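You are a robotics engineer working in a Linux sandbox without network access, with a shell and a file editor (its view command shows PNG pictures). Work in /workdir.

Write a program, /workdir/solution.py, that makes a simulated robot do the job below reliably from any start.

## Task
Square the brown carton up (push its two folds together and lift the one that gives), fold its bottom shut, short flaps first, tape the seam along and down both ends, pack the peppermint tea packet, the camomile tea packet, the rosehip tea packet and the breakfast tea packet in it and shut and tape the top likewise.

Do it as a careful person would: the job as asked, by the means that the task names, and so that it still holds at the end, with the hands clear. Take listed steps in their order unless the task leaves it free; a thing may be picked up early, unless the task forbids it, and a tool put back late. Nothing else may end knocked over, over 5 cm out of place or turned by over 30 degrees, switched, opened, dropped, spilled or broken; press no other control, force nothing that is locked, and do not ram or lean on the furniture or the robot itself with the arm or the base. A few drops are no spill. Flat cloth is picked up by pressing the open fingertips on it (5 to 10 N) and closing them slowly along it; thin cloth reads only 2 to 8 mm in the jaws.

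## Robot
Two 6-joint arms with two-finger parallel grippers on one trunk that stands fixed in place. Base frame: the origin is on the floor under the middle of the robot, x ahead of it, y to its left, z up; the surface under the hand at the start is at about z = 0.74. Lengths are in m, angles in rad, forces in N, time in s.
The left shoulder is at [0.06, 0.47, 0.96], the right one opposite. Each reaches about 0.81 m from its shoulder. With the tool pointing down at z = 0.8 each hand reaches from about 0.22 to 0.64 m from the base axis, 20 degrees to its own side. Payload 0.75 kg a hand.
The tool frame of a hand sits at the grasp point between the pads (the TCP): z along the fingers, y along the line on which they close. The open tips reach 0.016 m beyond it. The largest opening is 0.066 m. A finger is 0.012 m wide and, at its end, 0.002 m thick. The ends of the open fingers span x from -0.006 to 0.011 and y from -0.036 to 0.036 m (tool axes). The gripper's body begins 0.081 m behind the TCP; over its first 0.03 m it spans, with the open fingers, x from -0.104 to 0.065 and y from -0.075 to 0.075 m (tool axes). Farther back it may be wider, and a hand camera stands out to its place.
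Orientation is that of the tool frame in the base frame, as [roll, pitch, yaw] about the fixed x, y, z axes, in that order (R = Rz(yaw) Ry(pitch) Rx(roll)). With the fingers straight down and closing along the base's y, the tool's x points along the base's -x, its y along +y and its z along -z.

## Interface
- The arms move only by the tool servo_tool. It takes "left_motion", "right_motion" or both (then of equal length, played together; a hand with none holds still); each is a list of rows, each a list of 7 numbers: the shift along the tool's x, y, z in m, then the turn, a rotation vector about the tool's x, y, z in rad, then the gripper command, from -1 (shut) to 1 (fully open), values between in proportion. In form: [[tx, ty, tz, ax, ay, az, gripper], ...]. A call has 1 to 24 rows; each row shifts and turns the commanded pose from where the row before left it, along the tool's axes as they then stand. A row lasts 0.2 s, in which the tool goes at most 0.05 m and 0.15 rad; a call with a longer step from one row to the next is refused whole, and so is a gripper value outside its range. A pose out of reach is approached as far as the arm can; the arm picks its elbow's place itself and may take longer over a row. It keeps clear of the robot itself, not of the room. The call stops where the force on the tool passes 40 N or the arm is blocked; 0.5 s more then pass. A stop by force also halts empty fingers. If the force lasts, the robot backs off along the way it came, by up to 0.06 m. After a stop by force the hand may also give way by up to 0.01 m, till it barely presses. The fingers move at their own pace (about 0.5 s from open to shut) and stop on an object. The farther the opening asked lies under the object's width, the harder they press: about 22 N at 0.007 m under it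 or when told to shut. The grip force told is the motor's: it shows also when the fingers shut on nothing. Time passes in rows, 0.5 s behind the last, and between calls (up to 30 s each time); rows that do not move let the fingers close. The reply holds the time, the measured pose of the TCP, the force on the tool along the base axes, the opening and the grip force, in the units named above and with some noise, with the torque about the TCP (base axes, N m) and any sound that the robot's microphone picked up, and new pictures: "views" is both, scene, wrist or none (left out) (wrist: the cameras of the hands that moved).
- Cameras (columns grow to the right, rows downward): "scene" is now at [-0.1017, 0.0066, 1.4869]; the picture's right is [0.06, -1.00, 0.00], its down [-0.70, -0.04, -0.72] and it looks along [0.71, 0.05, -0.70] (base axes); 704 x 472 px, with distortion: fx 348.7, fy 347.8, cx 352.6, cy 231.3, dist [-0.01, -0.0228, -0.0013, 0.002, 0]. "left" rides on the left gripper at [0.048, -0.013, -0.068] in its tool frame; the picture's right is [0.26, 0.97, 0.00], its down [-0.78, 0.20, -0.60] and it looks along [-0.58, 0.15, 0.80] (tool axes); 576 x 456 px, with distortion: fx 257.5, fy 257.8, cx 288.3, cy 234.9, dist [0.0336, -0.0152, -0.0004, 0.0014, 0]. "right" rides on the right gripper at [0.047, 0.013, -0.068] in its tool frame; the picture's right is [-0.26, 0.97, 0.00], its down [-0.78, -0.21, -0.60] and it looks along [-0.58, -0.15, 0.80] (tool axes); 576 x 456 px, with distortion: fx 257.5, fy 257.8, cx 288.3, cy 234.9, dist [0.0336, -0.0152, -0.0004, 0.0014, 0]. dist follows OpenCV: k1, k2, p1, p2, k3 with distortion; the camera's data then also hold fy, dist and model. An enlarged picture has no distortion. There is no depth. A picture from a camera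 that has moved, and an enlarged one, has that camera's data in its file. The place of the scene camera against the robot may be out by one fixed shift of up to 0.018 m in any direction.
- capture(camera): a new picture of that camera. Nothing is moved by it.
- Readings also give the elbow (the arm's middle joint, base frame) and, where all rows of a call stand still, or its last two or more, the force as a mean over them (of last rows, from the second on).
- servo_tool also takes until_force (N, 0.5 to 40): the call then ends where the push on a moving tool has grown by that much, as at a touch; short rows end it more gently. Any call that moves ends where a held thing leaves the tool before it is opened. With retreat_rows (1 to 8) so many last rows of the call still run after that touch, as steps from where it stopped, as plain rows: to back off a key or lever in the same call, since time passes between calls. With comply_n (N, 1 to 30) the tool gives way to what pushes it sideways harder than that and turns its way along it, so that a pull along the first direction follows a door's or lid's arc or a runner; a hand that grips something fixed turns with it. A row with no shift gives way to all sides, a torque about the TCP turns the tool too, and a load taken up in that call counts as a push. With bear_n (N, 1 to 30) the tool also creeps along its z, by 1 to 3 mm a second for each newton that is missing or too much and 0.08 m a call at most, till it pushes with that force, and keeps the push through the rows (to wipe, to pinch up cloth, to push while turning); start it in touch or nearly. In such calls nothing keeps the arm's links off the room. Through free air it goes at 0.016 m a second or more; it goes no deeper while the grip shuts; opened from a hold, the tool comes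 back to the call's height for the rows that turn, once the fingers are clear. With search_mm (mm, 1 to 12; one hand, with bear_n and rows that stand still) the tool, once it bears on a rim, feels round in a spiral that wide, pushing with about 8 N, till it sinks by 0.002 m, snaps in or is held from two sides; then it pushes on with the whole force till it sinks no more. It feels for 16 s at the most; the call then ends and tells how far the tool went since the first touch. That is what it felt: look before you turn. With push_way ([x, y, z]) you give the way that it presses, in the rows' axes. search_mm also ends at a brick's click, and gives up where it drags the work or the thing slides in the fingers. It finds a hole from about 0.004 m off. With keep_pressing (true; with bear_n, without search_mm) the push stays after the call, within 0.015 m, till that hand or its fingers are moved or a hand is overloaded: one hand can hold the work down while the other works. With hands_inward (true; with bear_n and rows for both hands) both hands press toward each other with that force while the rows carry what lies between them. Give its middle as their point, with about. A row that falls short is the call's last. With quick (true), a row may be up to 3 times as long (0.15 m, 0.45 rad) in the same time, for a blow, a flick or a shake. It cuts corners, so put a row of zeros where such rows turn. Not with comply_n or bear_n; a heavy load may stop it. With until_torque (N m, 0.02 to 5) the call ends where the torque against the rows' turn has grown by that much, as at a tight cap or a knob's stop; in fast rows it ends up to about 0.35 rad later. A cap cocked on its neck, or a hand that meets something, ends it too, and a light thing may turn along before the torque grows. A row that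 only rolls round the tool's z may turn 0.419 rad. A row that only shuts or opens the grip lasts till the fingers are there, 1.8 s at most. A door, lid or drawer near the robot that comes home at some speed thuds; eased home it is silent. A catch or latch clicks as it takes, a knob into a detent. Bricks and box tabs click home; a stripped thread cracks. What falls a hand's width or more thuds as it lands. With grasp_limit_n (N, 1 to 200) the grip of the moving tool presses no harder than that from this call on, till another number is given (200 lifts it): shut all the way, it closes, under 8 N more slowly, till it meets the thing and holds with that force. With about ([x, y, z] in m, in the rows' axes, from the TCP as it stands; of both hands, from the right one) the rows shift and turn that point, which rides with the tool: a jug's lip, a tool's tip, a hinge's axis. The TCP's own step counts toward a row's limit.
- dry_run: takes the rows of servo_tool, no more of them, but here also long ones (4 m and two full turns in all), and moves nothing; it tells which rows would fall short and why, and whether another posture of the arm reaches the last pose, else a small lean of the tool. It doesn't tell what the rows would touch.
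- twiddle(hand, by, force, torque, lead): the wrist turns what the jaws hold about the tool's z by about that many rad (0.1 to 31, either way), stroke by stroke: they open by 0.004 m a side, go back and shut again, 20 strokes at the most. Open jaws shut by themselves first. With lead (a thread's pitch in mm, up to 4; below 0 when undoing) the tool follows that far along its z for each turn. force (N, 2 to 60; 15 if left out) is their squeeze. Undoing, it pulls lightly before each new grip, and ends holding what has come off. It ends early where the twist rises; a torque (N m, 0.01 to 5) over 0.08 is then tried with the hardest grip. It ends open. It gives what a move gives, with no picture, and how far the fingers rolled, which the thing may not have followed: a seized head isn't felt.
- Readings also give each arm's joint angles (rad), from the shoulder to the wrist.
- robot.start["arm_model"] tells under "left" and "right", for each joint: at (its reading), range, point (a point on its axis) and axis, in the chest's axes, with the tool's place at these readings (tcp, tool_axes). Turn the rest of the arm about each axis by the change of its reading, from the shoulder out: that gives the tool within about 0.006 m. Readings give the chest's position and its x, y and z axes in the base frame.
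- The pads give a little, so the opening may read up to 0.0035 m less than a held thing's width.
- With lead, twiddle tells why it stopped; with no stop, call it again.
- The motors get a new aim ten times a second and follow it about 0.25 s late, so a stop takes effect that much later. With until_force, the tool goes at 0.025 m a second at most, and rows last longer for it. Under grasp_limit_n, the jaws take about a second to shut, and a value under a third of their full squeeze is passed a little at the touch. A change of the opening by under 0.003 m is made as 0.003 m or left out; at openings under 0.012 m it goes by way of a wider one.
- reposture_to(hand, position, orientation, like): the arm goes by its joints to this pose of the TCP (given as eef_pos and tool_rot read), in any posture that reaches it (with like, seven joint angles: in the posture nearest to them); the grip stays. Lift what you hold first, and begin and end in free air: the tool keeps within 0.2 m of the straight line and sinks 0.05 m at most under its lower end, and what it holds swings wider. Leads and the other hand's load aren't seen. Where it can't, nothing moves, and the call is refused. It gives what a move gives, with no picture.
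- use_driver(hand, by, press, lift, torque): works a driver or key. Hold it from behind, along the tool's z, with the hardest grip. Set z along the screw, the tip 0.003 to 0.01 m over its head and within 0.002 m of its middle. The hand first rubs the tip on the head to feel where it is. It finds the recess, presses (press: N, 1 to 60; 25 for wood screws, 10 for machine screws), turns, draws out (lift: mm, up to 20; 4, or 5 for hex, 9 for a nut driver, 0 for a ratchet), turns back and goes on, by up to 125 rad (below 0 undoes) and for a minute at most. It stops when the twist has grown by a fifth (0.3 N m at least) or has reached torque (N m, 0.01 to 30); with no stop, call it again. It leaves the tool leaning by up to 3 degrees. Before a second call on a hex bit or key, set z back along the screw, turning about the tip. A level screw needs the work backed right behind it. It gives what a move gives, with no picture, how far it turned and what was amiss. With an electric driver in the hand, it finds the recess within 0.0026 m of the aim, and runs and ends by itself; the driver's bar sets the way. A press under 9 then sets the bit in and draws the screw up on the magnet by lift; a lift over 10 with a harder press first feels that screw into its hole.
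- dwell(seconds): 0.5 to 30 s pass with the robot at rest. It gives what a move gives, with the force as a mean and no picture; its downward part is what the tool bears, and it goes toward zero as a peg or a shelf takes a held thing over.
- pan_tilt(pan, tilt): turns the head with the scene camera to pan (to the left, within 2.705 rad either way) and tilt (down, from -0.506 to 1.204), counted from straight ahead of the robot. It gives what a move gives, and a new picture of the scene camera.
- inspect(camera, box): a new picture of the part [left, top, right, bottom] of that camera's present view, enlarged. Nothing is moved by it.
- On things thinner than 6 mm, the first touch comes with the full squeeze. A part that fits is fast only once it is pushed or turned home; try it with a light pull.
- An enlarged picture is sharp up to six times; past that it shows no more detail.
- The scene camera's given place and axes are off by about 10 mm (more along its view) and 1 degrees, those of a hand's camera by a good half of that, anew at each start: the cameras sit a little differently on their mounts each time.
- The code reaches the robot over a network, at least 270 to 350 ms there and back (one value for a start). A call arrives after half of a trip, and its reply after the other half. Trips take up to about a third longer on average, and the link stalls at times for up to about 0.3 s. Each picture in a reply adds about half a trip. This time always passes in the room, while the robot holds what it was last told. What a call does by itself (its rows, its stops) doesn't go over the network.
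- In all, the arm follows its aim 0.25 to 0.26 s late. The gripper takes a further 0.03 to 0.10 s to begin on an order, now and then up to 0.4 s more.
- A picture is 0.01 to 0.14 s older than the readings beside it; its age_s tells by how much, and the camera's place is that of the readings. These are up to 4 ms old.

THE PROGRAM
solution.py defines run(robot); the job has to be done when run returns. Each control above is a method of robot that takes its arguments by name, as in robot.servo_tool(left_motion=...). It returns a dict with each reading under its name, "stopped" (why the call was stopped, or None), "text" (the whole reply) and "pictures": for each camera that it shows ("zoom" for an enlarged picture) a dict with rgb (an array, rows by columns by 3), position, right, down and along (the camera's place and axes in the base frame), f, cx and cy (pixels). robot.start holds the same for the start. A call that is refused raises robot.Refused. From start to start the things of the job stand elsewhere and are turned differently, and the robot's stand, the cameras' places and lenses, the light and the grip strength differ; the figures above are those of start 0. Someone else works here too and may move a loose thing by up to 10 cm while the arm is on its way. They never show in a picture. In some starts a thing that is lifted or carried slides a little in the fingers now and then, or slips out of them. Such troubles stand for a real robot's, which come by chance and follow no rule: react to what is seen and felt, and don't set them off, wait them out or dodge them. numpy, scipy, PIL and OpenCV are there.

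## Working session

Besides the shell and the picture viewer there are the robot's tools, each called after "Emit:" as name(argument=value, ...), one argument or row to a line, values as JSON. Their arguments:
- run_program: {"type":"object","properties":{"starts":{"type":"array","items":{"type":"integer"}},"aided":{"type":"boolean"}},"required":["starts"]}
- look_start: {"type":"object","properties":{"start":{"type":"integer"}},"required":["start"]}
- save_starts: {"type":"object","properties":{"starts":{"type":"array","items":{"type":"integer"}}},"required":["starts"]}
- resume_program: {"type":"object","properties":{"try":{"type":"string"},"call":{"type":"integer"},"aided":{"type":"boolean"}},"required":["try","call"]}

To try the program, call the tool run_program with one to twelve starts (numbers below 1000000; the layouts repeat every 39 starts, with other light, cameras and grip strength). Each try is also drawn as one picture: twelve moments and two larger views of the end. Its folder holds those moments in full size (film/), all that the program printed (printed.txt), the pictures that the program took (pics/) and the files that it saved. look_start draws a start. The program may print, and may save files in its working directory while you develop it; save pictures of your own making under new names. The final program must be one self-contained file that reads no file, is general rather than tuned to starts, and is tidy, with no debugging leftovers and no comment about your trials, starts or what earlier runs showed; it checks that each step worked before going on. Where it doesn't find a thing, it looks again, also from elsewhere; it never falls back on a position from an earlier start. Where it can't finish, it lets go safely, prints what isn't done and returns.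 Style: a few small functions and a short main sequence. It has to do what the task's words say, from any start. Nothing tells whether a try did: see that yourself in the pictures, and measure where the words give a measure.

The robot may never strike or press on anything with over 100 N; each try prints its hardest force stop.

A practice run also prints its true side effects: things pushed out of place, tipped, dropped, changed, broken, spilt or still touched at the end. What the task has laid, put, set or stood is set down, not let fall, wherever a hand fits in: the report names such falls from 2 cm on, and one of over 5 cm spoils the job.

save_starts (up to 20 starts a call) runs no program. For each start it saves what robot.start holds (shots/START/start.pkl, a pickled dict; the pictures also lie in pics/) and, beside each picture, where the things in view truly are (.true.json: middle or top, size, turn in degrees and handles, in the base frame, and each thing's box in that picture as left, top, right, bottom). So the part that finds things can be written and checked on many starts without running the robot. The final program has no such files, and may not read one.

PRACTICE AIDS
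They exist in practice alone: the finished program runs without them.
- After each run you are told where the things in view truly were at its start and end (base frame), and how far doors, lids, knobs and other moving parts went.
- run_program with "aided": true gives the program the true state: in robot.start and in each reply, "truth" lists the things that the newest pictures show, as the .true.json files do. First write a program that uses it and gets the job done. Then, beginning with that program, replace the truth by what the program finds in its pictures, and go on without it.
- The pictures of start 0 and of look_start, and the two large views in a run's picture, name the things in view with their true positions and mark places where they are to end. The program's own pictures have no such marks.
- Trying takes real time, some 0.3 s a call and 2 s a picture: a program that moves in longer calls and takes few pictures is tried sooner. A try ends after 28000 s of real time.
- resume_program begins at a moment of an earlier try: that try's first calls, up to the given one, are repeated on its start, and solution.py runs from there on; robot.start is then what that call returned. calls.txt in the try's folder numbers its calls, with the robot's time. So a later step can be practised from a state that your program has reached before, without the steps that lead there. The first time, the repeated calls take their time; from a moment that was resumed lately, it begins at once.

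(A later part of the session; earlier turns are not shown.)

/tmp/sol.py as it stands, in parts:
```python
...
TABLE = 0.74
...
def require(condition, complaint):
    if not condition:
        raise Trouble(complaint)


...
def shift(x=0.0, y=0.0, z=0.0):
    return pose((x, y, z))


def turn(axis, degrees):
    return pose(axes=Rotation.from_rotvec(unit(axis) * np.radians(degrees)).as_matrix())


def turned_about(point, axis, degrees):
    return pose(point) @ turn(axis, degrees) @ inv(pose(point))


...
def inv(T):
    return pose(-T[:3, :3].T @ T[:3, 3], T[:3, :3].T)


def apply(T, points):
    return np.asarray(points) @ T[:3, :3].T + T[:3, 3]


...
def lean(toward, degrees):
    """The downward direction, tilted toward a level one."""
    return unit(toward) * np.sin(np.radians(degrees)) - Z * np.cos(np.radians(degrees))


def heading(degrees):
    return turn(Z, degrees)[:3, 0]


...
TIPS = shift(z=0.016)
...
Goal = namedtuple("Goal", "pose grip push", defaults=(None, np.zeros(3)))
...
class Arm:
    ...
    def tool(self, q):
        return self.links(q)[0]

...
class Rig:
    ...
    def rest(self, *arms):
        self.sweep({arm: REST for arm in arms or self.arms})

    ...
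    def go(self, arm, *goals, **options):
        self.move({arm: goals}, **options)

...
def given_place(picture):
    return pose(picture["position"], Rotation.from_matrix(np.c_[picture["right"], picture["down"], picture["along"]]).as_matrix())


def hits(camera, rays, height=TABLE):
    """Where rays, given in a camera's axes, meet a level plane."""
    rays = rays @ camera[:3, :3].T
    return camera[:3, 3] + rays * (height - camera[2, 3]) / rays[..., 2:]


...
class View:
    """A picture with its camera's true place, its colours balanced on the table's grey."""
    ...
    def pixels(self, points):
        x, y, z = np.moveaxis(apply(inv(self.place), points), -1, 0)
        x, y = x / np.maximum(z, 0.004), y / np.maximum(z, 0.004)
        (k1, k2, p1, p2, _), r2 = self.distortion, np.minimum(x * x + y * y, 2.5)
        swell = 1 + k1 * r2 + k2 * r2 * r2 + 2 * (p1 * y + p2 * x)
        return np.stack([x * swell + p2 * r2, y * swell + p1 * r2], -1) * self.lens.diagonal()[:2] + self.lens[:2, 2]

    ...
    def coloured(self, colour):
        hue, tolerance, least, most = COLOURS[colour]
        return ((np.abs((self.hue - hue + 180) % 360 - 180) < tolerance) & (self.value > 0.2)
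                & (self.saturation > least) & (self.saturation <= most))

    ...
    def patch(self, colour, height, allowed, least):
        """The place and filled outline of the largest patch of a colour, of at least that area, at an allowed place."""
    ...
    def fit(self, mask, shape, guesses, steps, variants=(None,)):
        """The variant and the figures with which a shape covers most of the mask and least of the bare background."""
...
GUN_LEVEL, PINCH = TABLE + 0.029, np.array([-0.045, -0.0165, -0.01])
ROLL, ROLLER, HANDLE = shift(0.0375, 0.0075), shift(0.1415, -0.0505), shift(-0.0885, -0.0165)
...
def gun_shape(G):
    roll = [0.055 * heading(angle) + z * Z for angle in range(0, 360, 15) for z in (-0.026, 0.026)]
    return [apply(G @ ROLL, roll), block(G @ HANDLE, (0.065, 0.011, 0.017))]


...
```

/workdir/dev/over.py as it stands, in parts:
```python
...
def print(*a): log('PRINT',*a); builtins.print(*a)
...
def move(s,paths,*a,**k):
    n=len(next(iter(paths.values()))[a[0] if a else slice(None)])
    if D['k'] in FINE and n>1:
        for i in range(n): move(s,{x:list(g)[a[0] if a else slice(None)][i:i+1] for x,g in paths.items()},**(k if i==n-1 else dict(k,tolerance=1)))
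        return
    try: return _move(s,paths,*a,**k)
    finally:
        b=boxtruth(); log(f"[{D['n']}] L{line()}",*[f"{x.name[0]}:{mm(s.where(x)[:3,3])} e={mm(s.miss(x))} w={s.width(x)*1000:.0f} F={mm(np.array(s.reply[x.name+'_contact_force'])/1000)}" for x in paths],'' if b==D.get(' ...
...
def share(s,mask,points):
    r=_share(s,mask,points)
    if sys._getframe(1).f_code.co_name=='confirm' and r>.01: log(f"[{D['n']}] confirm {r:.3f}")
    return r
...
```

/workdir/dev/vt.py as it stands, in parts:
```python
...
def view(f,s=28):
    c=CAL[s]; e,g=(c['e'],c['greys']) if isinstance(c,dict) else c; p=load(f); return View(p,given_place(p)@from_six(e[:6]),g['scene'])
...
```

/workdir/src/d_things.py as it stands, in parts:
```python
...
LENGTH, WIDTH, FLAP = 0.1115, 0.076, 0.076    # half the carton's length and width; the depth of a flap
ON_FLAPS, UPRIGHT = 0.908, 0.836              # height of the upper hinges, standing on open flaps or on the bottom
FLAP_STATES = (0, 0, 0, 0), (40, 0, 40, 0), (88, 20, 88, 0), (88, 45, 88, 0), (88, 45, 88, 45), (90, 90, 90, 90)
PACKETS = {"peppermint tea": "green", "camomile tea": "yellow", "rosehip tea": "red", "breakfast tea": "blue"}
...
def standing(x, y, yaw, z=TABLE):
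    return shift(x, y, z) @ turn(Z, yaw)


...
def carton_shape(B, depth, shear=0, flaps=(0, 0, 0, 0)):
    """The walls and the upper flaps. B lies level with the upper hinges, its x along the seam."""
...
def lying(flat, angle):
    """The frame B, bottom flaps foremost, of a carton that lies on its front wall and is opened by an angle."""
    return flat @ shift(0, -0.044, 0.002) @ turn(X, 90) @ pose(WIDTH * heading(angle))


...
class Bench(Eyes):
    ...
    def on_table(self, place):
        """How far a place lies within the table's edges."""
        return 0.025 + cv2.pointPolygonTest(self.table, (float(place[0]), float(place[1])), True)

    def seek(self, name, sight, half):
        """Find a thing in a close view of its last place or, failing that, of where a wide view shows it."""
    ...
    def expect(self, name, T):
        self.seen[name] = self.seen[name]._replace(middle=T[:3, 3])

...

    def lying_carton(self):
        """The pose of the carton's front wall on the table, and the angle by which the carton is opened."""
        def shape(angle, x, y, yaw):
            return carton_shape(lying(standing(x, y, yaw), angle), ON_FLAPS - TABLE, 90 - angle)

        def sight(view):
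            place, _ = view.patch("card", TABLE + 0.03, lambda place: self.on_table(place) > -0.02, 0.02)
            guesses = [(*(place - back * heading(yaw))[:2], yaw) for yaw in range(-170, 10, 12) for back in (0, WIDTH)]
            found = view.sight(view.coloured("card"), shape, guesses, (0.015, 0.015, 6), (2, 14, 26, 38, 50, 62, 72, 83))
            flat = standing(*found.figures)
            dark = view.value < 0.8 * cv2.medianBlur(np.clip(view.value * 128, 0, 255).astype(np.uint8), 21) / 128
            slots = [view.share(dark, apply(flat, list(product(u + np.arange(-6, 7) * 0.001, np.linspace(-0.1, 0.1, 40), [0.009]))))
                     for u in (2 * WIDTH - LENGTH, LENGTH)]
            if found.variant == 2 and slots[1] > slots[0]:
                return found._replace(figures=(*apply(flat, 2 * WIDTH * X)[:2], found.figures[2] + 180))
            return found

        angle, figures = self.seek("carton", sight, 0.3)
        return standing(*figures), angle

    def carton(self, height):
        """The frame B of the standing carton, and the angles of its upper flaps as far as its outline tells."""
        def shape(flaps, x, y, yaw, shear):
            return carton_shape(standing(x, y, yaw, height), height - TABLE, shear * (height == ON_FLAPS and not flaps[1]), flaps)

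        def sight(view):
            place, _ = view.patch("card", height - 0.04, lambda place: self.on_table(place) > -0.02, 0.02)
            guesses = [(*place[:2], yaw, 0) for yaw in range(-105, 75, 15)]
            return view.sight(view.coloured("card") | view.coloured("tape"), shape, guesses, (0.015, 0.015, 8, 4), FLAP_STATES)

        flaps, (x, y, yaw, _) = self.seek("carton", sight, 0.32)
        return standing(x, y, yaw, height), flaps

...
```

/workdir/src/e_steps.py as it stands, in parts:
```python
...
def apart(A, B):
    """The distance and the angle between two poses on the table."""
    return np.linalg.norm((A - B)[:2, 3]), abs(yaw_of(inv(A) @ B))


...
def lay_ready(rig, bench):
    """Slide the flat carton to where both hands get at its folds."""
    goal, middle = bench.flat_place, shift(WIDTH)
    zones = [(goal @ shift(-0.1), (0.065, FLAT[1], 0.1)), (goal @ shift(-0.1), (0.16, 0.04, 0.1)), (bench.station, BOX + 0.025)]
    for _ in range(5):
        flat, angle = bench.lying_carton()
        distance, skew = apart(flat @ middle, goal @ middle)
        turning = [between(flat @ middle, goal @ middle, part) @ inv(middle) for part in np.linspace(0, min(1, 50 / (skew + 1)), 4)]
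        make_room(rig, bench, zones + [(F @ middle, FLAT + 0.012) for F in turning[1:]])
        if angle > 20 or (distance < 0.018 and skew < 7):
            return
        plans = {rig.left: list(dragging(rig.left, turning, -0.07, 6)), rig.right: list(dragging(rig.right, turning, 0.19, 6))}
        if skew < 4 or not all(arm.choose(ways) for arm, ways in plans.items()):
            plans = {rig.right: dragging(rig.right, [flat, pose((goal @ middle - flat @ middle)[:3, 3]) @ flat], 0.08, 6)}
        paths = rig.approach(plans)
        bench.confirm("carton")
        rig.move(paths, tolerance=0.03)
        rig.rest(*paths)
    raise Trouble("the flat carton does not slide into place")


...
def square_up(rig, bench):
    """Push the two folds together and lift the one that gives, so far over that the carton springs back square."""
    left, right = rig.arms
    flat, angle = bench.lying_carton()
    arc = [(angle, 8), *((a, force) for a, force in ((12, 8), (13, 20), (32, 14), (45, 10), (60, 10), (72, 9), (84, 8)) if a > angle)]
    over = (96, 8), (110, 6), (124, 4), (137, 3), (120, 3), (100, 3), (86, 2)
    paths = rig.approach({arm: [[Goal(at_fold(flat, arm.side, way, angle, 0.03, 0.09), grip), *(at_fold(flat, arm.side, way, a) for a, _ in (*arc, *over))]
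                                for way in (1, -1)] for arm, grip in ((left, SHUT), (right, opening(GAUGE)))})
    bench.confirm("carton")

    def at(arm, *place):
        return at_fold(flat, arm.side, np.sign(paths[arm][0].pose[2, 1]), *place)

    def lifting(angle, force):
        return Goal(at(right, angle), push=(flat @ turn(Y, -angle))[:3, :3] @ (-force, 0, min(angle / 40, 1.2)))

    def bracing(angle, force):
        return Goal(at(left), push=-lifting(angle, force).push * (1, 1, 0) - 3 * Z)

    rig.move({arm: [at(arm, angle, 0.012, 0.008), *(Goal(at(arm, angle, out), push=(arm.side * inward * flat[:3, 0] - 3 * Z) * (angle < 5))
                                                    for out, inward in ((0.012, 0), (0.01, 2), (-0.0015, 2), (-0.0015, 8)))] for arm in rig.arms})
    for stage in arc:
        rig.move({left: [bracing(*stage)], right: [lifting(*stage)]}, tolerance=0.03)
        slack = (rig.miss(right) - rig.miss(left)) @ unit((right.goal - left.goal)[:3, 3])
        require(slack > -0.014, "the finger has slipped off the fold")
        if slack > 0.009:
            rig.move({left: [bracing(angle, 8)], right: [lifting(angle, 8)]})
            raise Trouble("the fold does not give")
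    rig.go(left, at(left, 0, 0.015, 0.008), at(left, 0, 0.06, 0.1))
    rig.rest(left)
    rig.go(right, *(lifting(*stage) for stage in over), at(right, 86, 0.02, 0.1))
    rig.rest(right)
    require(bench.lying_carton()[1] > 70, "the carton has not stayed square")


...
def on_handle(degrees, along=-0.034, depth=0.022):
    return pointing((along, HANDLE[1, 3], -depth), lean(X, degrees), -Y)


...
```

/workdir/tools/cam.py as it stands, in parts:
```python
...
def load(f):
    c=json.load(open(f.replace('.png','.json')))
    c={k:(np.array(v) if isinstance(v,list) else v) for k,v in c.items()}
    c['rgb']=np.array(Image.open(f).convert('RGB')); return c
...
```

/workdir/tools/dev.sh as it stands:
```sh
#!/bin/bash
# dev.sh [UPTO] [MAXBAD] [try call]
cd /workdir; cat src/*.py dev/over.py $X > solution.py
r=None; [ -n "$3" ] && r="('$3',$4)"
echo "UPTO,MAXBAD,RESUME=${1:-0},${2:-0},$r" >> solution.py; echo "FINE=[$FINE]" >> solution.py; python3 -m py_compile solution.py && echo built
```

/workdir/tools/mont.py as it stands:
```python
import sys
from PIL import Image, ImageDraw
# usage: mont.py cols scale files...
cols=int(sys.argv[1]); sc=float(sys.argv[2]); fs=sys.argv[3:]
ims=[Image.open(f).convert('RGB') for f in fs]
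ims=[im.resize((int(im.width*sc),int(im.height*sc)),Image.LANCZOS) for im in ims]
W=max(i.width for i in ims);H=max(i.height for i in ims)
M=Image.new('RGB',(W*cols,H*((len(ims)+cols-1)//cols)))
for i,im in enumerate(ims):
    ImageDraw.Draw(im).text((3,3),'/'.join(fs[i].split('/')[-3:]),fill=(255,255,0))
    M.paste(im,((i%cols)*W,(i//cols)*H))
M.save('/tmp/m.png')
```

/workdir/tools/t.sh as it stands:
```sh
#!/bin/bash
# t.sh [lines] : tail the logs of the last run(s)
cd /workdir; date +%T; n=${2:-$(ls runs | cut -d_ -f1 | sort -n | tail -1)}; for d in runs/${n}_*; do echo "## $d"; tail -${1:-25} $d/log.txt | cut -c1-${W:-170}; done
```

View /tmp/m.png

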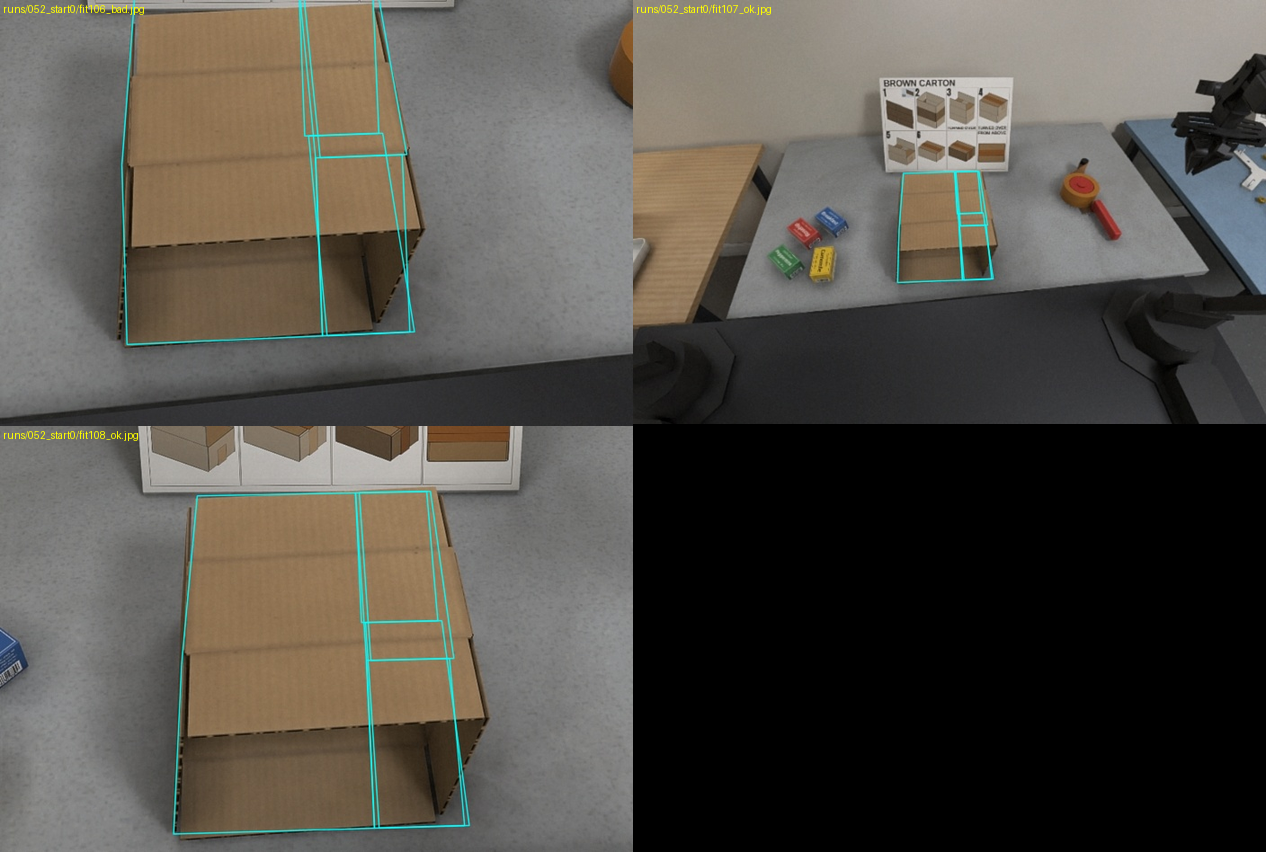

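```bash
cd /workdir && python3 - <<'EOF'
s=open('src/e_steps.py').read()
s=s.replace('''    flat, angle = bench.lying_carton()
    arc = [''','''    flat, angle = bench.lying_carton()
    flat = flat @ shift(0.008)
    arc = [''')
a=s.index("    rig.move({arm: [at(arm, angle, 0.012, 0.008)"); b=s.index("    for stage in arc:")
s=s[:a]+'''    rig.move({left: [at(left, 0, 0.018, 0.01), at(left, 0, 0.018, 0.001), bracing(angle, 5)],
              right: [at(right, angle, 0, 0.01), *2 * [Goal(at(right, angle), push=-3 * Z * (angle < 5))]]})
'''+s[b:]
s=s.replace('''    rig.rest(right)
    require(bench.lying_carton()[1] > 70''','''    rig.rest(right)
    bench.expect("carton", shift(z=WIDTH) @ flat)
    require(bench.lying_carton()[1] > 70''')
open('src/e_steps.py','w').write(s)
s=open('src/d_things.py').read()
a=s.index("    def lying_carton("); b=s.index("    def carton(")
s=s[:a]+'''    def lying_carton(self):
        """The pose of the carton's front wall on the table, and the angle by which the carton is opened."""
        def sight(view):
            def front_wall(angle, x, y, yaw):
                middle = WIDTH * heading(angle)
                return standing(*hits(view.place, apply(inv(view.place), (x, y, TABLE)), TABLE + middle[1])[:2], yaw) @ shift(-middle[0])

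            def shape(angle, *figures):
                return carton_shape(lying(front_wall(angle, *figures), angle), ON_FLAPS - TABLE, 90 - angle)

            place, _ = view.patch("card", TABLE, lambda place: self.on_table(place) > -0.02, 0.02)
            found = view.sight(view.coloured("card"), shape, [(*place[:2], yaw) for yaw in range(-178, 0, 8)], (0.012, 0.012, 5), OPENINGS)
            flat = front_wall(found.variant, *found.figures)
            dark = view.value < 0.8 * cv2.medianBlur(np.clip(view.value * 128, 0, 255).astype(np.uint8), 21) / 128
            slots = [view.share(dark, apply(flat, list(product(u + np.arange(-6, 7) * 0.001, np.linspace(-0.1, 0.1, 40), [0.009]))))
                     for u in (2 * WIDTH - LENGTH, LENGTH)]
            return found._replace(figures=flat @ standing(2 * WIDTH, 0, 180, 0) if found.variant == 2 and slots[1] > slots[0] else flat)

        return self.seek("carton", sight, 0.33)[::-1]

'''+s[b:]
s=s.replace("FLAP_STATES =","OPENINGS = 2, 14, 26, 38, 50, 62, 72, 82\nFLAP_STATES =")
open('src/d_things.py','w').write(s)
EOF
tools/dev.sh 0 0 049_start0 75
```

```text
built
```

Emit:
resume_program(
  try="049_start0",
  call=75,
  aided=true,
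)

```text
start 0: the program ran to its end; ended at 272 s after 30 calls; force stops 0; side effects: none; picture: runs/053_start0/film.png
truly, at the start (base frame, m): brown carton middle [0.467, -0.092, 0.742], turned -96.0 degrees; peppermint tea packet middle [0.298, 0.058, 0.759], turned 175.0 degrees; brown carton inside top [0.425, -0.088, 0.818], turned -96.0 degrees; camomile tea packet middle [0.345, 0.256, 0.759], turned -179.0 degrees; rosehip tea packet middle [0.473, 0.135, 0.759], turned 41.0 degrees; breakfast tea packet middle [0.472, 0.24, 0.759], turned -158.0 degrees; brown carton left bottom flap middle [0.388, -0.049, 0.748], turned to 0.0 degrees (shut 90.0, open 0.0); brown carton front bottom flap middle [0.381, -0.083, 0.742], turned to 0.0 degrees (shut 90.0, open 0.0); brown carton left wall middle [0.47, -0.057, 0.748], turned to 2.0 degrees (shut 90.0, open 0.0); brown carton back bottom flap middle [0.365, -0.232, 0.751], turned to 0.0 degrees (shut 90.0, open 0.0); brown carton left top flap middle [0.552, -0.066, 0.748], turned to 0.0 degrees (shut 90.0, open 0.0); brown carton back wall middle [0.451, -0.241, 0.751], turned to 178.0 degrees (shut 90.0, open 0.0); brown carton front top flap middle [0.552, -0.101, 0.742], turned to 0.0 degrees (shut 90.0, open 0.0)
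truly, at the end (base frame, m): brown carton middle [0.399, -0.007, 0.742], turned -92.0 degrees; peppermint tea packet middle [0.363, 0.358, 0.759], turned -135.0 degrees; camomile tea packet middle [0.345, 0.256, 0.759], turned -179.0 degrees; rosehip tea packet middle [0.453, 0.326, 0.759], turned 45.0 degrees; breakfast tea packet middle [0.488, 0.255, 0.759], turned -135.0 degrees; brown carton back bottom flap middle [0.312, -0.046, 0.89], turned to 0.0 degrees (shut 90.0, open 0.0); brown carton right bottom flap middle [0.313, -0.137, 0.815], turned to -0.0 degrees (shut 90.0, open 0.0); brown carton back wall middle [0.398, -0.049, 0.89], turned to 106.2 degrees (shut 90.0, open 0.0); brown carton right wall middle [0.395, -0.14, 0.815], turned to 73.8 degrees (shut 90.0, open 0.0); brown carton back top flap middle [0.484, -0.052, 0.89], turned to 0.0 degrees (shut 90.0, open 0.0); brown carton right top flap middle [0.478, -0.142, 0.815], turned to -0.0 degrees (shut 90.0, open 0.0); brown carton front bottom flap middle [0.313, -0.004, 0.742], turned to 0.1 degrees (shut 90.0, open 0.0); brown carton left bottom flap middle [0.32, 0.086, 0.816], turned to 0.0 degrees (shut 90.0, open 0.0); brown carton left wall middle [0.402, 0.084, 0.816], turned to 73.8 degrees (shut 90.0, open 0.0); brown carton front top flap middle [0.486, -0.01, 0.742], turned to 0.1 degrees (shut 90.0, open 0.0); brown carton left top flap middle [0.485, 0.081, 0.816], turned to 0.0 degrees (shut 90.0, open 0.0)
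truly, parts that move: brown carton left bottom flap turns from 90 (shut) to 0 (open) degrees: 0 at the start, 0 to 0 on the way, 0 at the end; brown carton front bottom flap turns from 90 (shut) to 0 (open) degrees: 0 at the start, 0 to 0.1 on the way, 0.1 at the end; brown carton left wall turns from 90 (shut) to 0 (open) degrees: 2 at the start, 2 to 119.4 on the way, 73.8 at the end; brown carton back bottom flap turns from 90 (shut) to 0 (open) degrees: 0 at the start, 0 to 0 on the way, 0 at the end; brown carton left top flap turns from 90 (shut) to 0 (open) degrees: 0 at the start, 0 to 0 on the way, 0 at the end; brown carton back wall turns from 90 (shut) to 0 (open) degrees: 178 at the start, 60.6 to 178 on the way, 106.2 at the end; brown carton front top flap turns from 90 (shut) to 0 (open) degrees: 0 at the start, 0 to 0.1 on the way, 0.1 at the end; brown carton right wall turns from 90 (shut) to 0 (open) degrees: 2 at the start, 2 to 119.4 on the way, 73.8 at the end
```

```bash
cd /workdir && tools/t.sh 90
```

```text
04:58:42
## runs/053_start0
=== 4 square_up () call 75 t=189.7
[76] see lying_carton  402,-42,-91 2  box 397,-43,742,-91.0,t0 
[78] L900 SWEEP left cross=True dq=[-0.001 -0.003 -0.001 -0.003 -0.002 -0.001] to [ 0.614  0.495  1.793 -2.14  -0.677 -0.164]
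[80] L913 l:399,59,741 e=-4,-2,0 w=0 F=-6,10,6 r:395,-317,744 e=-1,-2,-0 w=9 F=-5,-3,8 | box 396,-53,742,-91.0,t0 bw178 lw2 rw2
[81] L916 l:402,59,740 e=-2,-2,-1 w=0 F=-2,11,5 r:397,-317,744 e=0,-2,-0 w=8 F=-4,-10,2 | box 397,-54,742,-91.0,t0 bw178 lw2 rw2
[82] L916 l:402,59,740 e=-1,-2,-1 w=0 F=-2,10,5 r:397,-316,768 e=0,-4,-2 w=9 F=3,-10,-4 | box 397,-53,749,-92.0,t4 bw178 lw2 rw2
[83] L916 l:402,59,740 e=-1,-2,-1 w=0 F=-0,18,2 r:394,-313,773 e=-2,-2,-0 w=7 F=3,-19,-1 | box 397,-53,742,-92.0,t0 bw167 lw13 rw13
[84] L916 l:401,59,741 e=-2,-2,-0 w=0 F=-2,14,5 r:397,-294,818 e=0,-2,-1 w=9 F=-3,-14,1 | box 397,-53,742,-92.0,t0 bw148 lw32 rw32
[85] L916 l:402,59,741 e=-1,-2,-0 w=0 F=1,9,5 r:398,-272,847 e=0,-1,0 w=9 F=-3,-7,2 | box 397,-53,742,-91.0,t0 bw134 lw46 rw46
[86] L916 l:403,59,741 e=-0,-1,-0 w=0 F=-3,8,4 r:398,-240,871 e=0,-1,-0 w=10 F=-0,-6,2 | box 397,-54,742,-92.0,t0 bw119 lw61 rw61
[87] L916 l:403,60,740 e=-1,-1,-1 w=0 F=1,3,4 r:398,-212,883 e=-1,-2,-1 w=10 F=-2,-5,4 | box 397,-54,742,-92.0,t0 bw107 lw73 rw73
[88] L916 l:404,59,741 e=0,-1,-0 w=0 F=0,1,3 r:399,-181,889 e=-0,-2,-1 w=11 F=-4,-4,7 | box 397,-54,743,-92.0,t0 bw94 lw86 rw86
[89] L922 l:404,123,838 e=-1,1,-3 w=0 F=4,-2,-3 | box 397,-54,742,-92.0,t0 bw94 lw86 rw86
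[91] L923 SWEEP left cross=True dq=[ 0.002  0.005 -0.006 -0.007  0.004 -0.006] to [-0.3 -0.4  1.9  0.   1.6  0. ]
[93] L924 r:397,-195,990 e=-2,0,-1 w=10 F=1,1,-3 | box 398,-53,742,-92.0,t0 bw106 lw74 rw74
[95] see lying_carton  390,-80,-2 82  box 398,-53,742,-92.0,t0 
=== 5 stand_up () call 95 t=246.1
[96] see lying_carton  390,-80,-2 82  box 398,-53,742,-92.0,t0 
[98] L946 r:404,-221,891 e=-2,-1,-2 w=45 F=1,-0,2 
[101] L948 r:409,-121,894 e=-1,-1,1 w=0 F=-2,-1,2 | box 399,-7,742,-92.0,t0 bw91 lw89 rw89
[104] L950 r:334,-175,964 e=1,0,1 w=0 F=5,4,0 | box 399,-7,742,-92.0,t0 bw106 lw74 rw74
TROUBLE at [1352, 951, 21]
Trouble('the carton is not in the hand')
END 105
```

```bash
cd /workdir && python3 - <<'EOF'
s=open('src/e_steps.py').read()
s=s.replace('''    rig.go(right, *(lifting(*stage) for stage in over), at(right, 86, 0.02, 0.1))
''','''    rig.go(right, *(lifting(*stage) for stage in over), tolerance=0.03)
    rig.go(right, *(lifting(a, 3) for a in (120, 100, 86)), at(right, 86, 0.02, 0.1))
''').replace("(137, 3), (120, 3), (100, 3), (86, 2)","(137, 3)")
s=s.replace('''        flat, angle = bench.lying_carton()
        distance''','''        flat, _ = bench.lying_carton(88, OPENINGS[:1])
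        distance''').replace('''        if angle > 20 or (distance < 0.018 and skew < 7):
            return
''','''        if distance < 0.018 and skew < 7:
            return flat
''')
s=s.replace('''    flat, angle = bench.lying_carton()
    flat = flat @ shift(0.008)
''','''    flat, angle = bench.lying_carton()
    if angle < 20 and apart(flat, bench.flat_place)[0] > 0.03:
        flat = lay_ready(rig, bench)
    flat = flat @ shift(0.008)
''')
open('src/e_steps.py','w').write(s)
s=open('src/d_things.py').read()
s=s.replace("def lying_carton(self):","def lying_carton(self, skew=24, openings=OPENINGS):")
s=s.replace('''            found = view.sight(view.coloured("card"), shape, [(*place[:2], yaw) for yaw in range(-178, 0, 8)], (0.012, 0.012, 5), OPENINGS)
''','''            guesses = [(*place[:2], yaw - 90) for yaw in range(-skew, skew + 1, 8)]
            found = view.sight(view.coloured("card"), shape, guesses, (0.012, 0.012, 5), openings)
''')
open('src/d_things.py','w').write(s)
EOF
tools/dev.sh 0 0 049_start0 75
```

```text
built
```

Emit:
resume_program(
  try="049_start0",
  call=75,
  aided=true,
)

```text
start 0: the program ran to its end; ended at 459 s after 88 calls; force stops 0; side effects: tea carton front bottom is still touched; tape gun is still touched; picture: runs/054_start0/film.png
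truly, at the start (base frame, m): brown carton middle [0.467, -0.092, 0.742], turned -96.0 degrees; peppermint tea packet middle [0.298, 0.058, 0.759], turned 175.0 degrees; brown carton inside top [0.425, -0.088, 0.818], turned -96.0 degrees; camomile tea packet middle [0.345, 0.256, 0.759], turned -179.0 degrees; rosehip tea packet middle [0.473, 0.135, 0.759], turned 41.0 degrees; breakfast tea packet middle [0.472, 0.24, 0.759], turned -158.0 degrees; brown carton left bottom flap middle [0.388, -0.049, 0.748], turned to 0.0 degrees (shut 90.0, open 0.0); brown carton front bottom flap middle [0.381, -0.083, 0.742], turned to 0.0 degrees (shut 90.0, open 0.0); brown carton left wall middle [0.47, -0.057, 0.748], turned to 2.0 degrees (shut 90.0, open 0.0); brown carton back bottom flap middle [0.365, -0.232, 0.751], turned to 0.0 degrees (shut 90.0, open 0.0); brown carton left top flap middle [0.552, -0.066, 0.748], turned to 0.0 degrees (shut 90.0, open 0.0); brown carton back wall middle [0.451, -0.241, 0.751], turned to 178.0 degrees (shut 90.0, open 0.0); brown carton front top flap middle [0.552, -0.101, 0.742], turned to 0.0 degrees (shut 90.0, open 0.0)
truly, at the end (base frame, m): brown carton middle [0.427, -0.069, 0.864], turned 140.0 degrees; peppermint tea packet middle [0.363, 0.358, 0.759], turned -135.0 degrees; camomile tea packet middle [0.345, 0.256, 0.759], turned -179.0 degrees; rosehip tea packet middle [0.453, 0.326, 0.759], turned 45.0 degrees; breakfast tea packet middle [0.488, 0.255, 0.759], turned -135.0 degrees; brown carton front bottom flap middle [0.403, -0.098, 0.915], turned to 86.2 degrees (shut 90.0, open 0.0); red tape gun middle [0.39, -0.295, 1.138], turned 104.0 degrees; brown carton right bottom flap middle [0.325, -0.082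, 0.908], turned to 89.6 degrees (shut 90.0, open 0.0); brown carton right wall middle [0.294, -0.059, 0.864], turned to 92.4 degrees (shut 90.0, open 0.0); brown carton back bottom flap middle [0.353, -0.168, 0.936], turned to 50.8 degrees (shut 90.0, open 0.0); brown carton back wall middle [0.334, -0.191, 0.864], turned to 87.6 degrees (shut 90.0, open 0.0); brown carton right top flap middle [0.294, -0.059, 0.781], turned to -0.0 degrees (shut 90.0, open 0.0); brown carton back top flap middle [0.334, -0.191, 0.778], turned to 1.0 degrees (shut 90.0, open 0.0); leaflet middle [0.78, -0.114, 0.873], turned -95.0 degrees
truly, parts that move: brown carton left bottom flap turns from 90 (shut) to 0 (open) degrees: 0 at the start, 0 to 100.6 on the way, 89.3 at the end; brown carton front bottom flap turns from 90 (shut) to 0 (open) degrees: 0 at the start, -1.5 to 90.3 on the way, 86.2 at the end; brown carton left wall turns from 90 (shut) to 0 (open) degrees: 2 at the start, 2 to 135 on the way, 92.4 at the end; brown carton back bottom flap turns from 90 (shut) to 0 (open) degrees: 0 at the start, -1.5 to 90.3 on the way, 50.8 at the end; brown carton left top flap turns from 90 (shut) to 0 (open) degrees: 0 at the start, 0 to 0 on the way, 0 at the end; brown carton back wall turns from 90 (shut) to 0 (open) degrees: 178 at the start, 45 to 178 on the way, 87.6 at the end; brown carton front top flap turns from 90 (shut) to 0 (open) degrees: 0 at the start, -3.3 to 1.9 on the way, 0 at the end; brown carton right wall turns from 90 (shut) to 0 (open) degrees: 2 at the start, 2 to 135 on the way, 92.4 at the end
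```

```bash
cd /workdir && tools/t.sh 90 | tail -n +15
```

```text
[89] L925 l:403,123,838 e=-0,2,-3 w=0 F=3,-3,-3 | box 397,-55,742,-91.0,t0 bw94 lw86 rw86
[91] L926 SWEEP left cross=True dq=[ 0.002 -0.    -0.005 -0.005  0.008 -0.003] to [-0.3 -0.4  1.9  0.   1.6  0. ]
[92] L927 r:405,-55,847 e=4,-3,5 w=10 F=-5,-7,9 | box 401,-47,742,-91.0,t0 bw45 lw135 rw135
[94] L928 r:399,-196,990 e=0,-0,-1 w=10 F=0,-0,-3 | box 398,-53,742,-91.0,t0 bw102 lw78 rw78
[96] see lying_carton  403,-57,-91 82  box 398,-53,742,-91.0,t0 
=== 5 stand_up () call 96 t=247.2
[97] see lying_carton  403,-57,-91 82  box 398,-53,742,-91.0,t0 
[99] L950 r:262,-76,894 e=-1,-1,2 w=45 F=-0,1,2 
[102] L952 r:363,-78,893 e=-1,-1,0 w=3 F=-1,-3,3 | box 397,-53,743,-91.0,t0 bw102 lw78 rw78
[104] L954 r:332,-175,962 e=-1,0,-1 w=3 F=6,6,-0 | box 436,-70,920,144.0,t89 bw102 lw78 rw78
[107] L956 r:332,-175,1051 e=-1,0,-2 w=26 F=-2,-2,-4 | box 436,-70,864,144.0,t90 bw102 lw78 rw78
=== 6 bend_short_flap (0.908, 0) call 108 t=281.7
[109] see carton  386,-121,-35 (0, 0, 0, 0)  box 436,-70,864,144.0,t90 bw102
[112] L1020 r:418,-103,929 e=-3,3,4 w=0 F=-0,1,4 | box 429,-65,864,141.0,t90 bt2 bw93 lb74 lw87 rw87
[113] L1021 r:452,-127,1056 e=-1,1,-1 w=0 F=-0,0,-3 | box 430,-65,864,141.0,t90 bw94 lb37 lw86 rw86
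=== 7 bend_short_flap (0.908, 180) call 114 t=300.3
[115] see carton  386,-121,-39 (40, 0, 40, 0)  box 430,-65,864,141.0,t90 bw94 lb37 lw86
[119] L1020 l:368,-109,927 e=-4,-0,2 w=0 F=-4,5,4 | box 430,-64,864,140.0,t90 bw93 lb36 lw87 rb75 rw87
[120] L1021 l:341,-84,1053 e=-1,0,-4 w=0 F=-0,-0,-4 | box 431,-63,864,140.0,t90 bw93 lb36 lw87 rb37 rw87
=== 8 seal (0.908,) call 122 t=325.7
[123] see carton  388,-119,-39 (40, 0, 40, 0)  box 431,-63,864,140.0,t90 bw93 lb36
[126] L1053/1041 r:374,-155,902 e=1,-2,0 w=66 F=3,1,5 l:336,-75,908 e=-1,2,0 w=0 F=-0,-0,6 | box 433,-64,864,140.0,t90 bw93 lb96 lw87 rb92 rw87
[127] L1053/1043 r:364,-147,897 e=-1,-1,-1 w=66 F=2,2,4 | box 433,-64,864,140.0,t90 bw93 lb100 lw87 rb94 rw87
[128] L1053/1044 l:259,-13,1049 e=-0,1,-2 w=0 F=2,-6,-0 | box 433,-64,864,140.0,t90 bw93 lb100 lw87 rb93 rw87
[130] L1057 l:346,-57,978 e=3,5,0 w=0 F=-2,6,8 | box 432,-65,864,140.0,t90 bw93 fb29 lb101 lw87 rb94 rw87
[131] L1059 r:320,-198,1047 e=-1,2,-1 w=66 F=5,7,2 | box 431,-66,864,140.0,t90 bt2 bw93 fb29 lb90 lw87 rb80 rw87
[132] L1060 l:342,-66,977 e=6,6,10 w=0 F=-6,10,11 | box 429,-71,864,140.0,t90 bt5 bw93 fb31 ft-3 lb90 lw87 rb80 rw87
[133] L1067 SWEEP right cross=True dq=[ 0.002 -0.    -0.003  0.001 -0.001  0.003] to [ 0.333 -0.206  2.212 -1.652 -0.816 -0.317]
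[136] L1067 r:409,-172,914 e=-0,-1,-1 w=0 F=1,-2,10 | box 427,-69,864,140.0,t90 bb90 bw90 fb39 lb90 lw90 rb90 rw90
[137] L1068 l:316,-91,913 e=-6,-2,-1 w=0 F=-2,-0,13 | box 428,-68,864,139.0,t90 bb90 bw90 fb89 lb90 lw90 rb90 rw90
[138] L1069 r:385,-237,1016 e=-2,1,-0 w=0 F=-1,-0,-3 | box 428,-68,864,139.0,t90 bb90 bw90 fb89 ft2 lb90 lw90 rb90 rw90
[140] L1070 SWEEP right cross=True dq=[ 0.003 -0.007  0.004 -0.001  0.001  0.004] to [-0.3 -0.4  1.9  0.   1.6  0. ]
[141] see carton  382,-125,-40 (90, 90, 90, 90)  box 428,-68,864,139.0,t90 bb90 bw90 fb89 ft2 lb90 lw90 rb90 rw90
[142] see gun  498,-515,3  true 492,-519,3.0 
[147] L1132/1110 r:464,-532,747 e=-1,1,-0 w=22 F=-2,0,1 | bb90 bw90 fb89 ft2 lb90 lw90 rw90
[148] L1132/1113 r:463,-530,837 e=-2,3,-0 w=22 F=5,0,-8 
[149] held gun -4,-0,6 [ 0.  -5.8 -0.1] ('true c', '-5,-0,-3', 'h', '-5,-0,6')
[154] L1143 r:487,-197,936 e=-1,-1,-4 w=22 F=1,0,-8 | box 428,-66,864,140.0,t90 bb90 bw90 fb89 ft2 lb90 rb90 rw90
[155] L1143 r:410,-130,930 e=-3,4,4 w=22 F=5,3,6 | box 428,-66,864,140.0,t90 bb90 bw90 fb90 ft2 lb90 rb90 rw90
[156] L1141 l:399,-55,913 e=2,5,-1 w=0 F=1,1,15 | box 426,-68,864,140.0,t90 bb53 bw90 fb90 lb90 lw90 rb90 rw90
[158] L1143 r:312,-51,940 e=1,-2,2 w=22 F=-0,-7,-7 
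   [159] >> ['heard: rip']
   [161] >> ['heard: snap']
[161] L1143 r:389,-116,983 e=-1,-1,-1 w=22 F=-6,-4,-9 | box 427,-69,864,140.0,t90 bb51 bw88 fb86 lb89 lw92 rb90 rw92
[162] L1145 r:361,-264,1004 e=1,1,-0 w=22 F=5,2,-0 
[162] L1146 l:399,-57,915 e=2,3,1 w=0 F=-1,2,14 
TROUBLE at [1356, 1239, 1146, 297, 1298, 304, 337, 169, 21]
Trouble("the work is out of the left arm's reach")
END 163
```

```bash
cd /workdir && ls runs/054_start0/pics | grep png | tr '\n' ' '; python3 tools/mont.py 2 1 runs/054_start0/pics/*_right.png runs/054_start0/fit141_ok.jpg $(ls runs/054_start0/pics/*zoom.png | tail -2)
```

```text
099_zoom.png 100_zoom.png 104_zoom.png 124_zoom.png 125_zoom.png 129_zoom.png 139_zoom.png 142_zoom.png 146_zoom.png 150_zoom.png 156_zoom.png 158_zoom.png 177_zoom.png 178_zoom.png 181_zoom.png 185_right.png 189_zoom.png 201_zoom.png 
```

View /tmp/m.png

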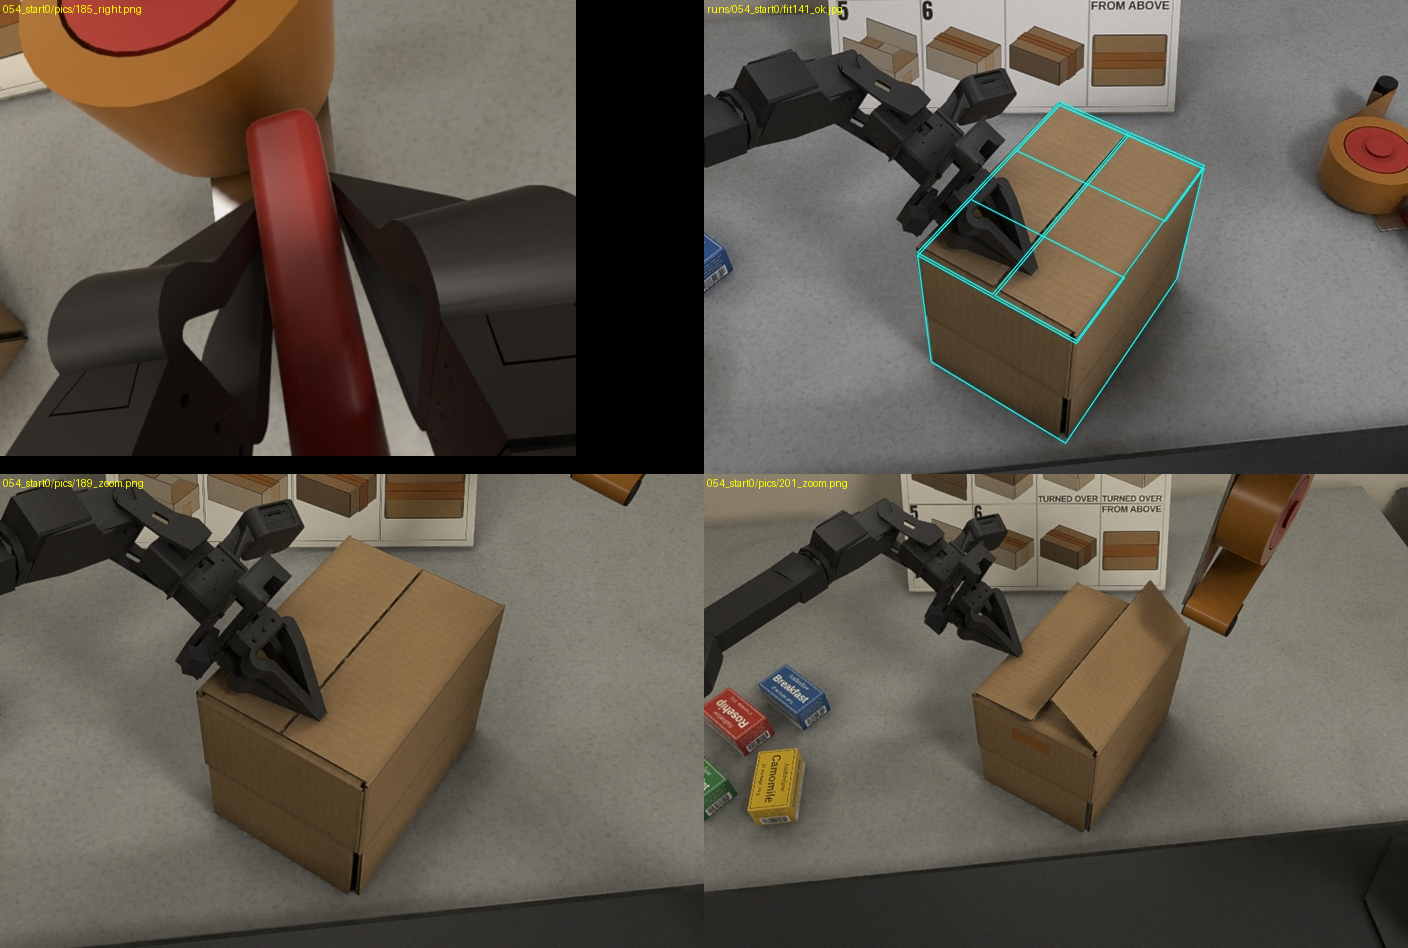

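```bash
cd /workdir && cat > dev/vt.py <<'EOF'
import sys,glob,time,pickle,json,os; sys.path.insert(0,'tools')
from cam import load
for f in sorted(glob.glob('src/*.py')): exec(open(f).read())
np.set_printoptions(precision=3,suppress=True,linewidth=220)
def state(run,k=-1):
    return pickle.load(open(sorted(glob.glob(f'{run}/st*.pkl'),key=lambda f:int(f.split('/st')[-1][:-4]))[k],'rb'))
def view(f):
    b=state(f.split('/pics')[0])['bench']; p=load(f); return View(p,given_place(p)@b['correction'],b['greys']['scene'])
def hview(f,tool=np.eye(4)):
    st=state(f.split('/pics')[0]); n=f[:-4].split('_')[-1]; p=load(f); return View(p,tool@st['arms'][n=='right']['mount'],st['bench']['greys'][n])
OUT=[]
def draw(v,solids,mask=None):
    im=np.clip(v.rgb*128,0,255).astype(np.uint8).copy()
    if mask is not None: im[~mask&~v.plain]//=2; im[mask,0]=np.minimum(255,im[mask,0].astype(int)+50)
    for P in solids: cv2.polylines(im,[cv2.convexHull((v.pixels(P)*16).astype(np.int32))],True,(0,255,255),1,cv2.LINE_AA,4)
    f=f'/tmp/v{len(OUT)}.png'; cv2.imwrite(f,im[...,::-1]); OUT.append(f)
def mont(c,s):
    os.system(f'python3 tools/mont.py {c} {s} '+' '.join(OUT))
EOF
ls runs/0{39,40,41,42,43,44,45,46,47}*/pics/*_right.png
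cat > /tmp/g.py <<'EOF'
exec(open('dev/vt.py').read())
v=hview('runs/054_start0/pics/185_right.png'); E=TIPS@inv(on_handle(49,-.038,.019))
def red(G,r=.006,hub=.038,hz=.026):
    ball=[r*turn(Z,a)[:3,:3]@lean(X,b) for a in range(0,360,45) for b in (0,30,60,90,120,150,180)]
    H=(np.array(list(product((-1,1),repeat=3)))*(np.array([.065,.011,.017])-r))[:,None]+ball
    return [apply(G@ROLL,[hub*heading(a)+hz*Z for a in range(0,360,15)]),apply(G@HANDLE,H.reshape(-1,3))]
sl=lambda a,c,d,t:E@shift(a,0,c)@turned_about(PINCH,Y,d)@turned_about(PINCH,Z,t)
draw(v,red(E)+gun_shape(E),v.coloured('red'))
_,f=v.fit(v.coloured('red'),lambda _,*f:red(sl(*f)),[(0,0,0,0)],(.004,.004,4,2)); print(f)
draw(v,red(sl(*f))+gun_shape(sl(*f))[:1])
mont(2,1.1)
EOF
python3 /tmp/g.py
```

```text
runs/039_start28/pics/128_right.png
runs/039_start28/pics/131_right.png
runs/039_start28/pics/132_right.png
runs/039_start28/pics/136_right.png
runs/039_start28/pics/141_right.png
runs/039_start28/pics/147_right.png
runs/040_start28/pics/148_right.png
runs/044_start28/pics/137_right.png
runs/046_start28/pics/138_right.png
runs/047_start28/pics/170_right.png
runs/047_start28/pics/175_right.png
[-0.005  0.003 -0.633 -0.073]ls: cannot access 'runs/041*/pics/*_right.png': No such file or directory
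ls: cannot access 'runs/042*/pics/*_right.png': No such file or directory
ls: cannot access 'runs/043*/pics/*_right.png': No such file or directory
ls: cannot access 'runs/045*/pics/*_right.png': No such file or directory
```

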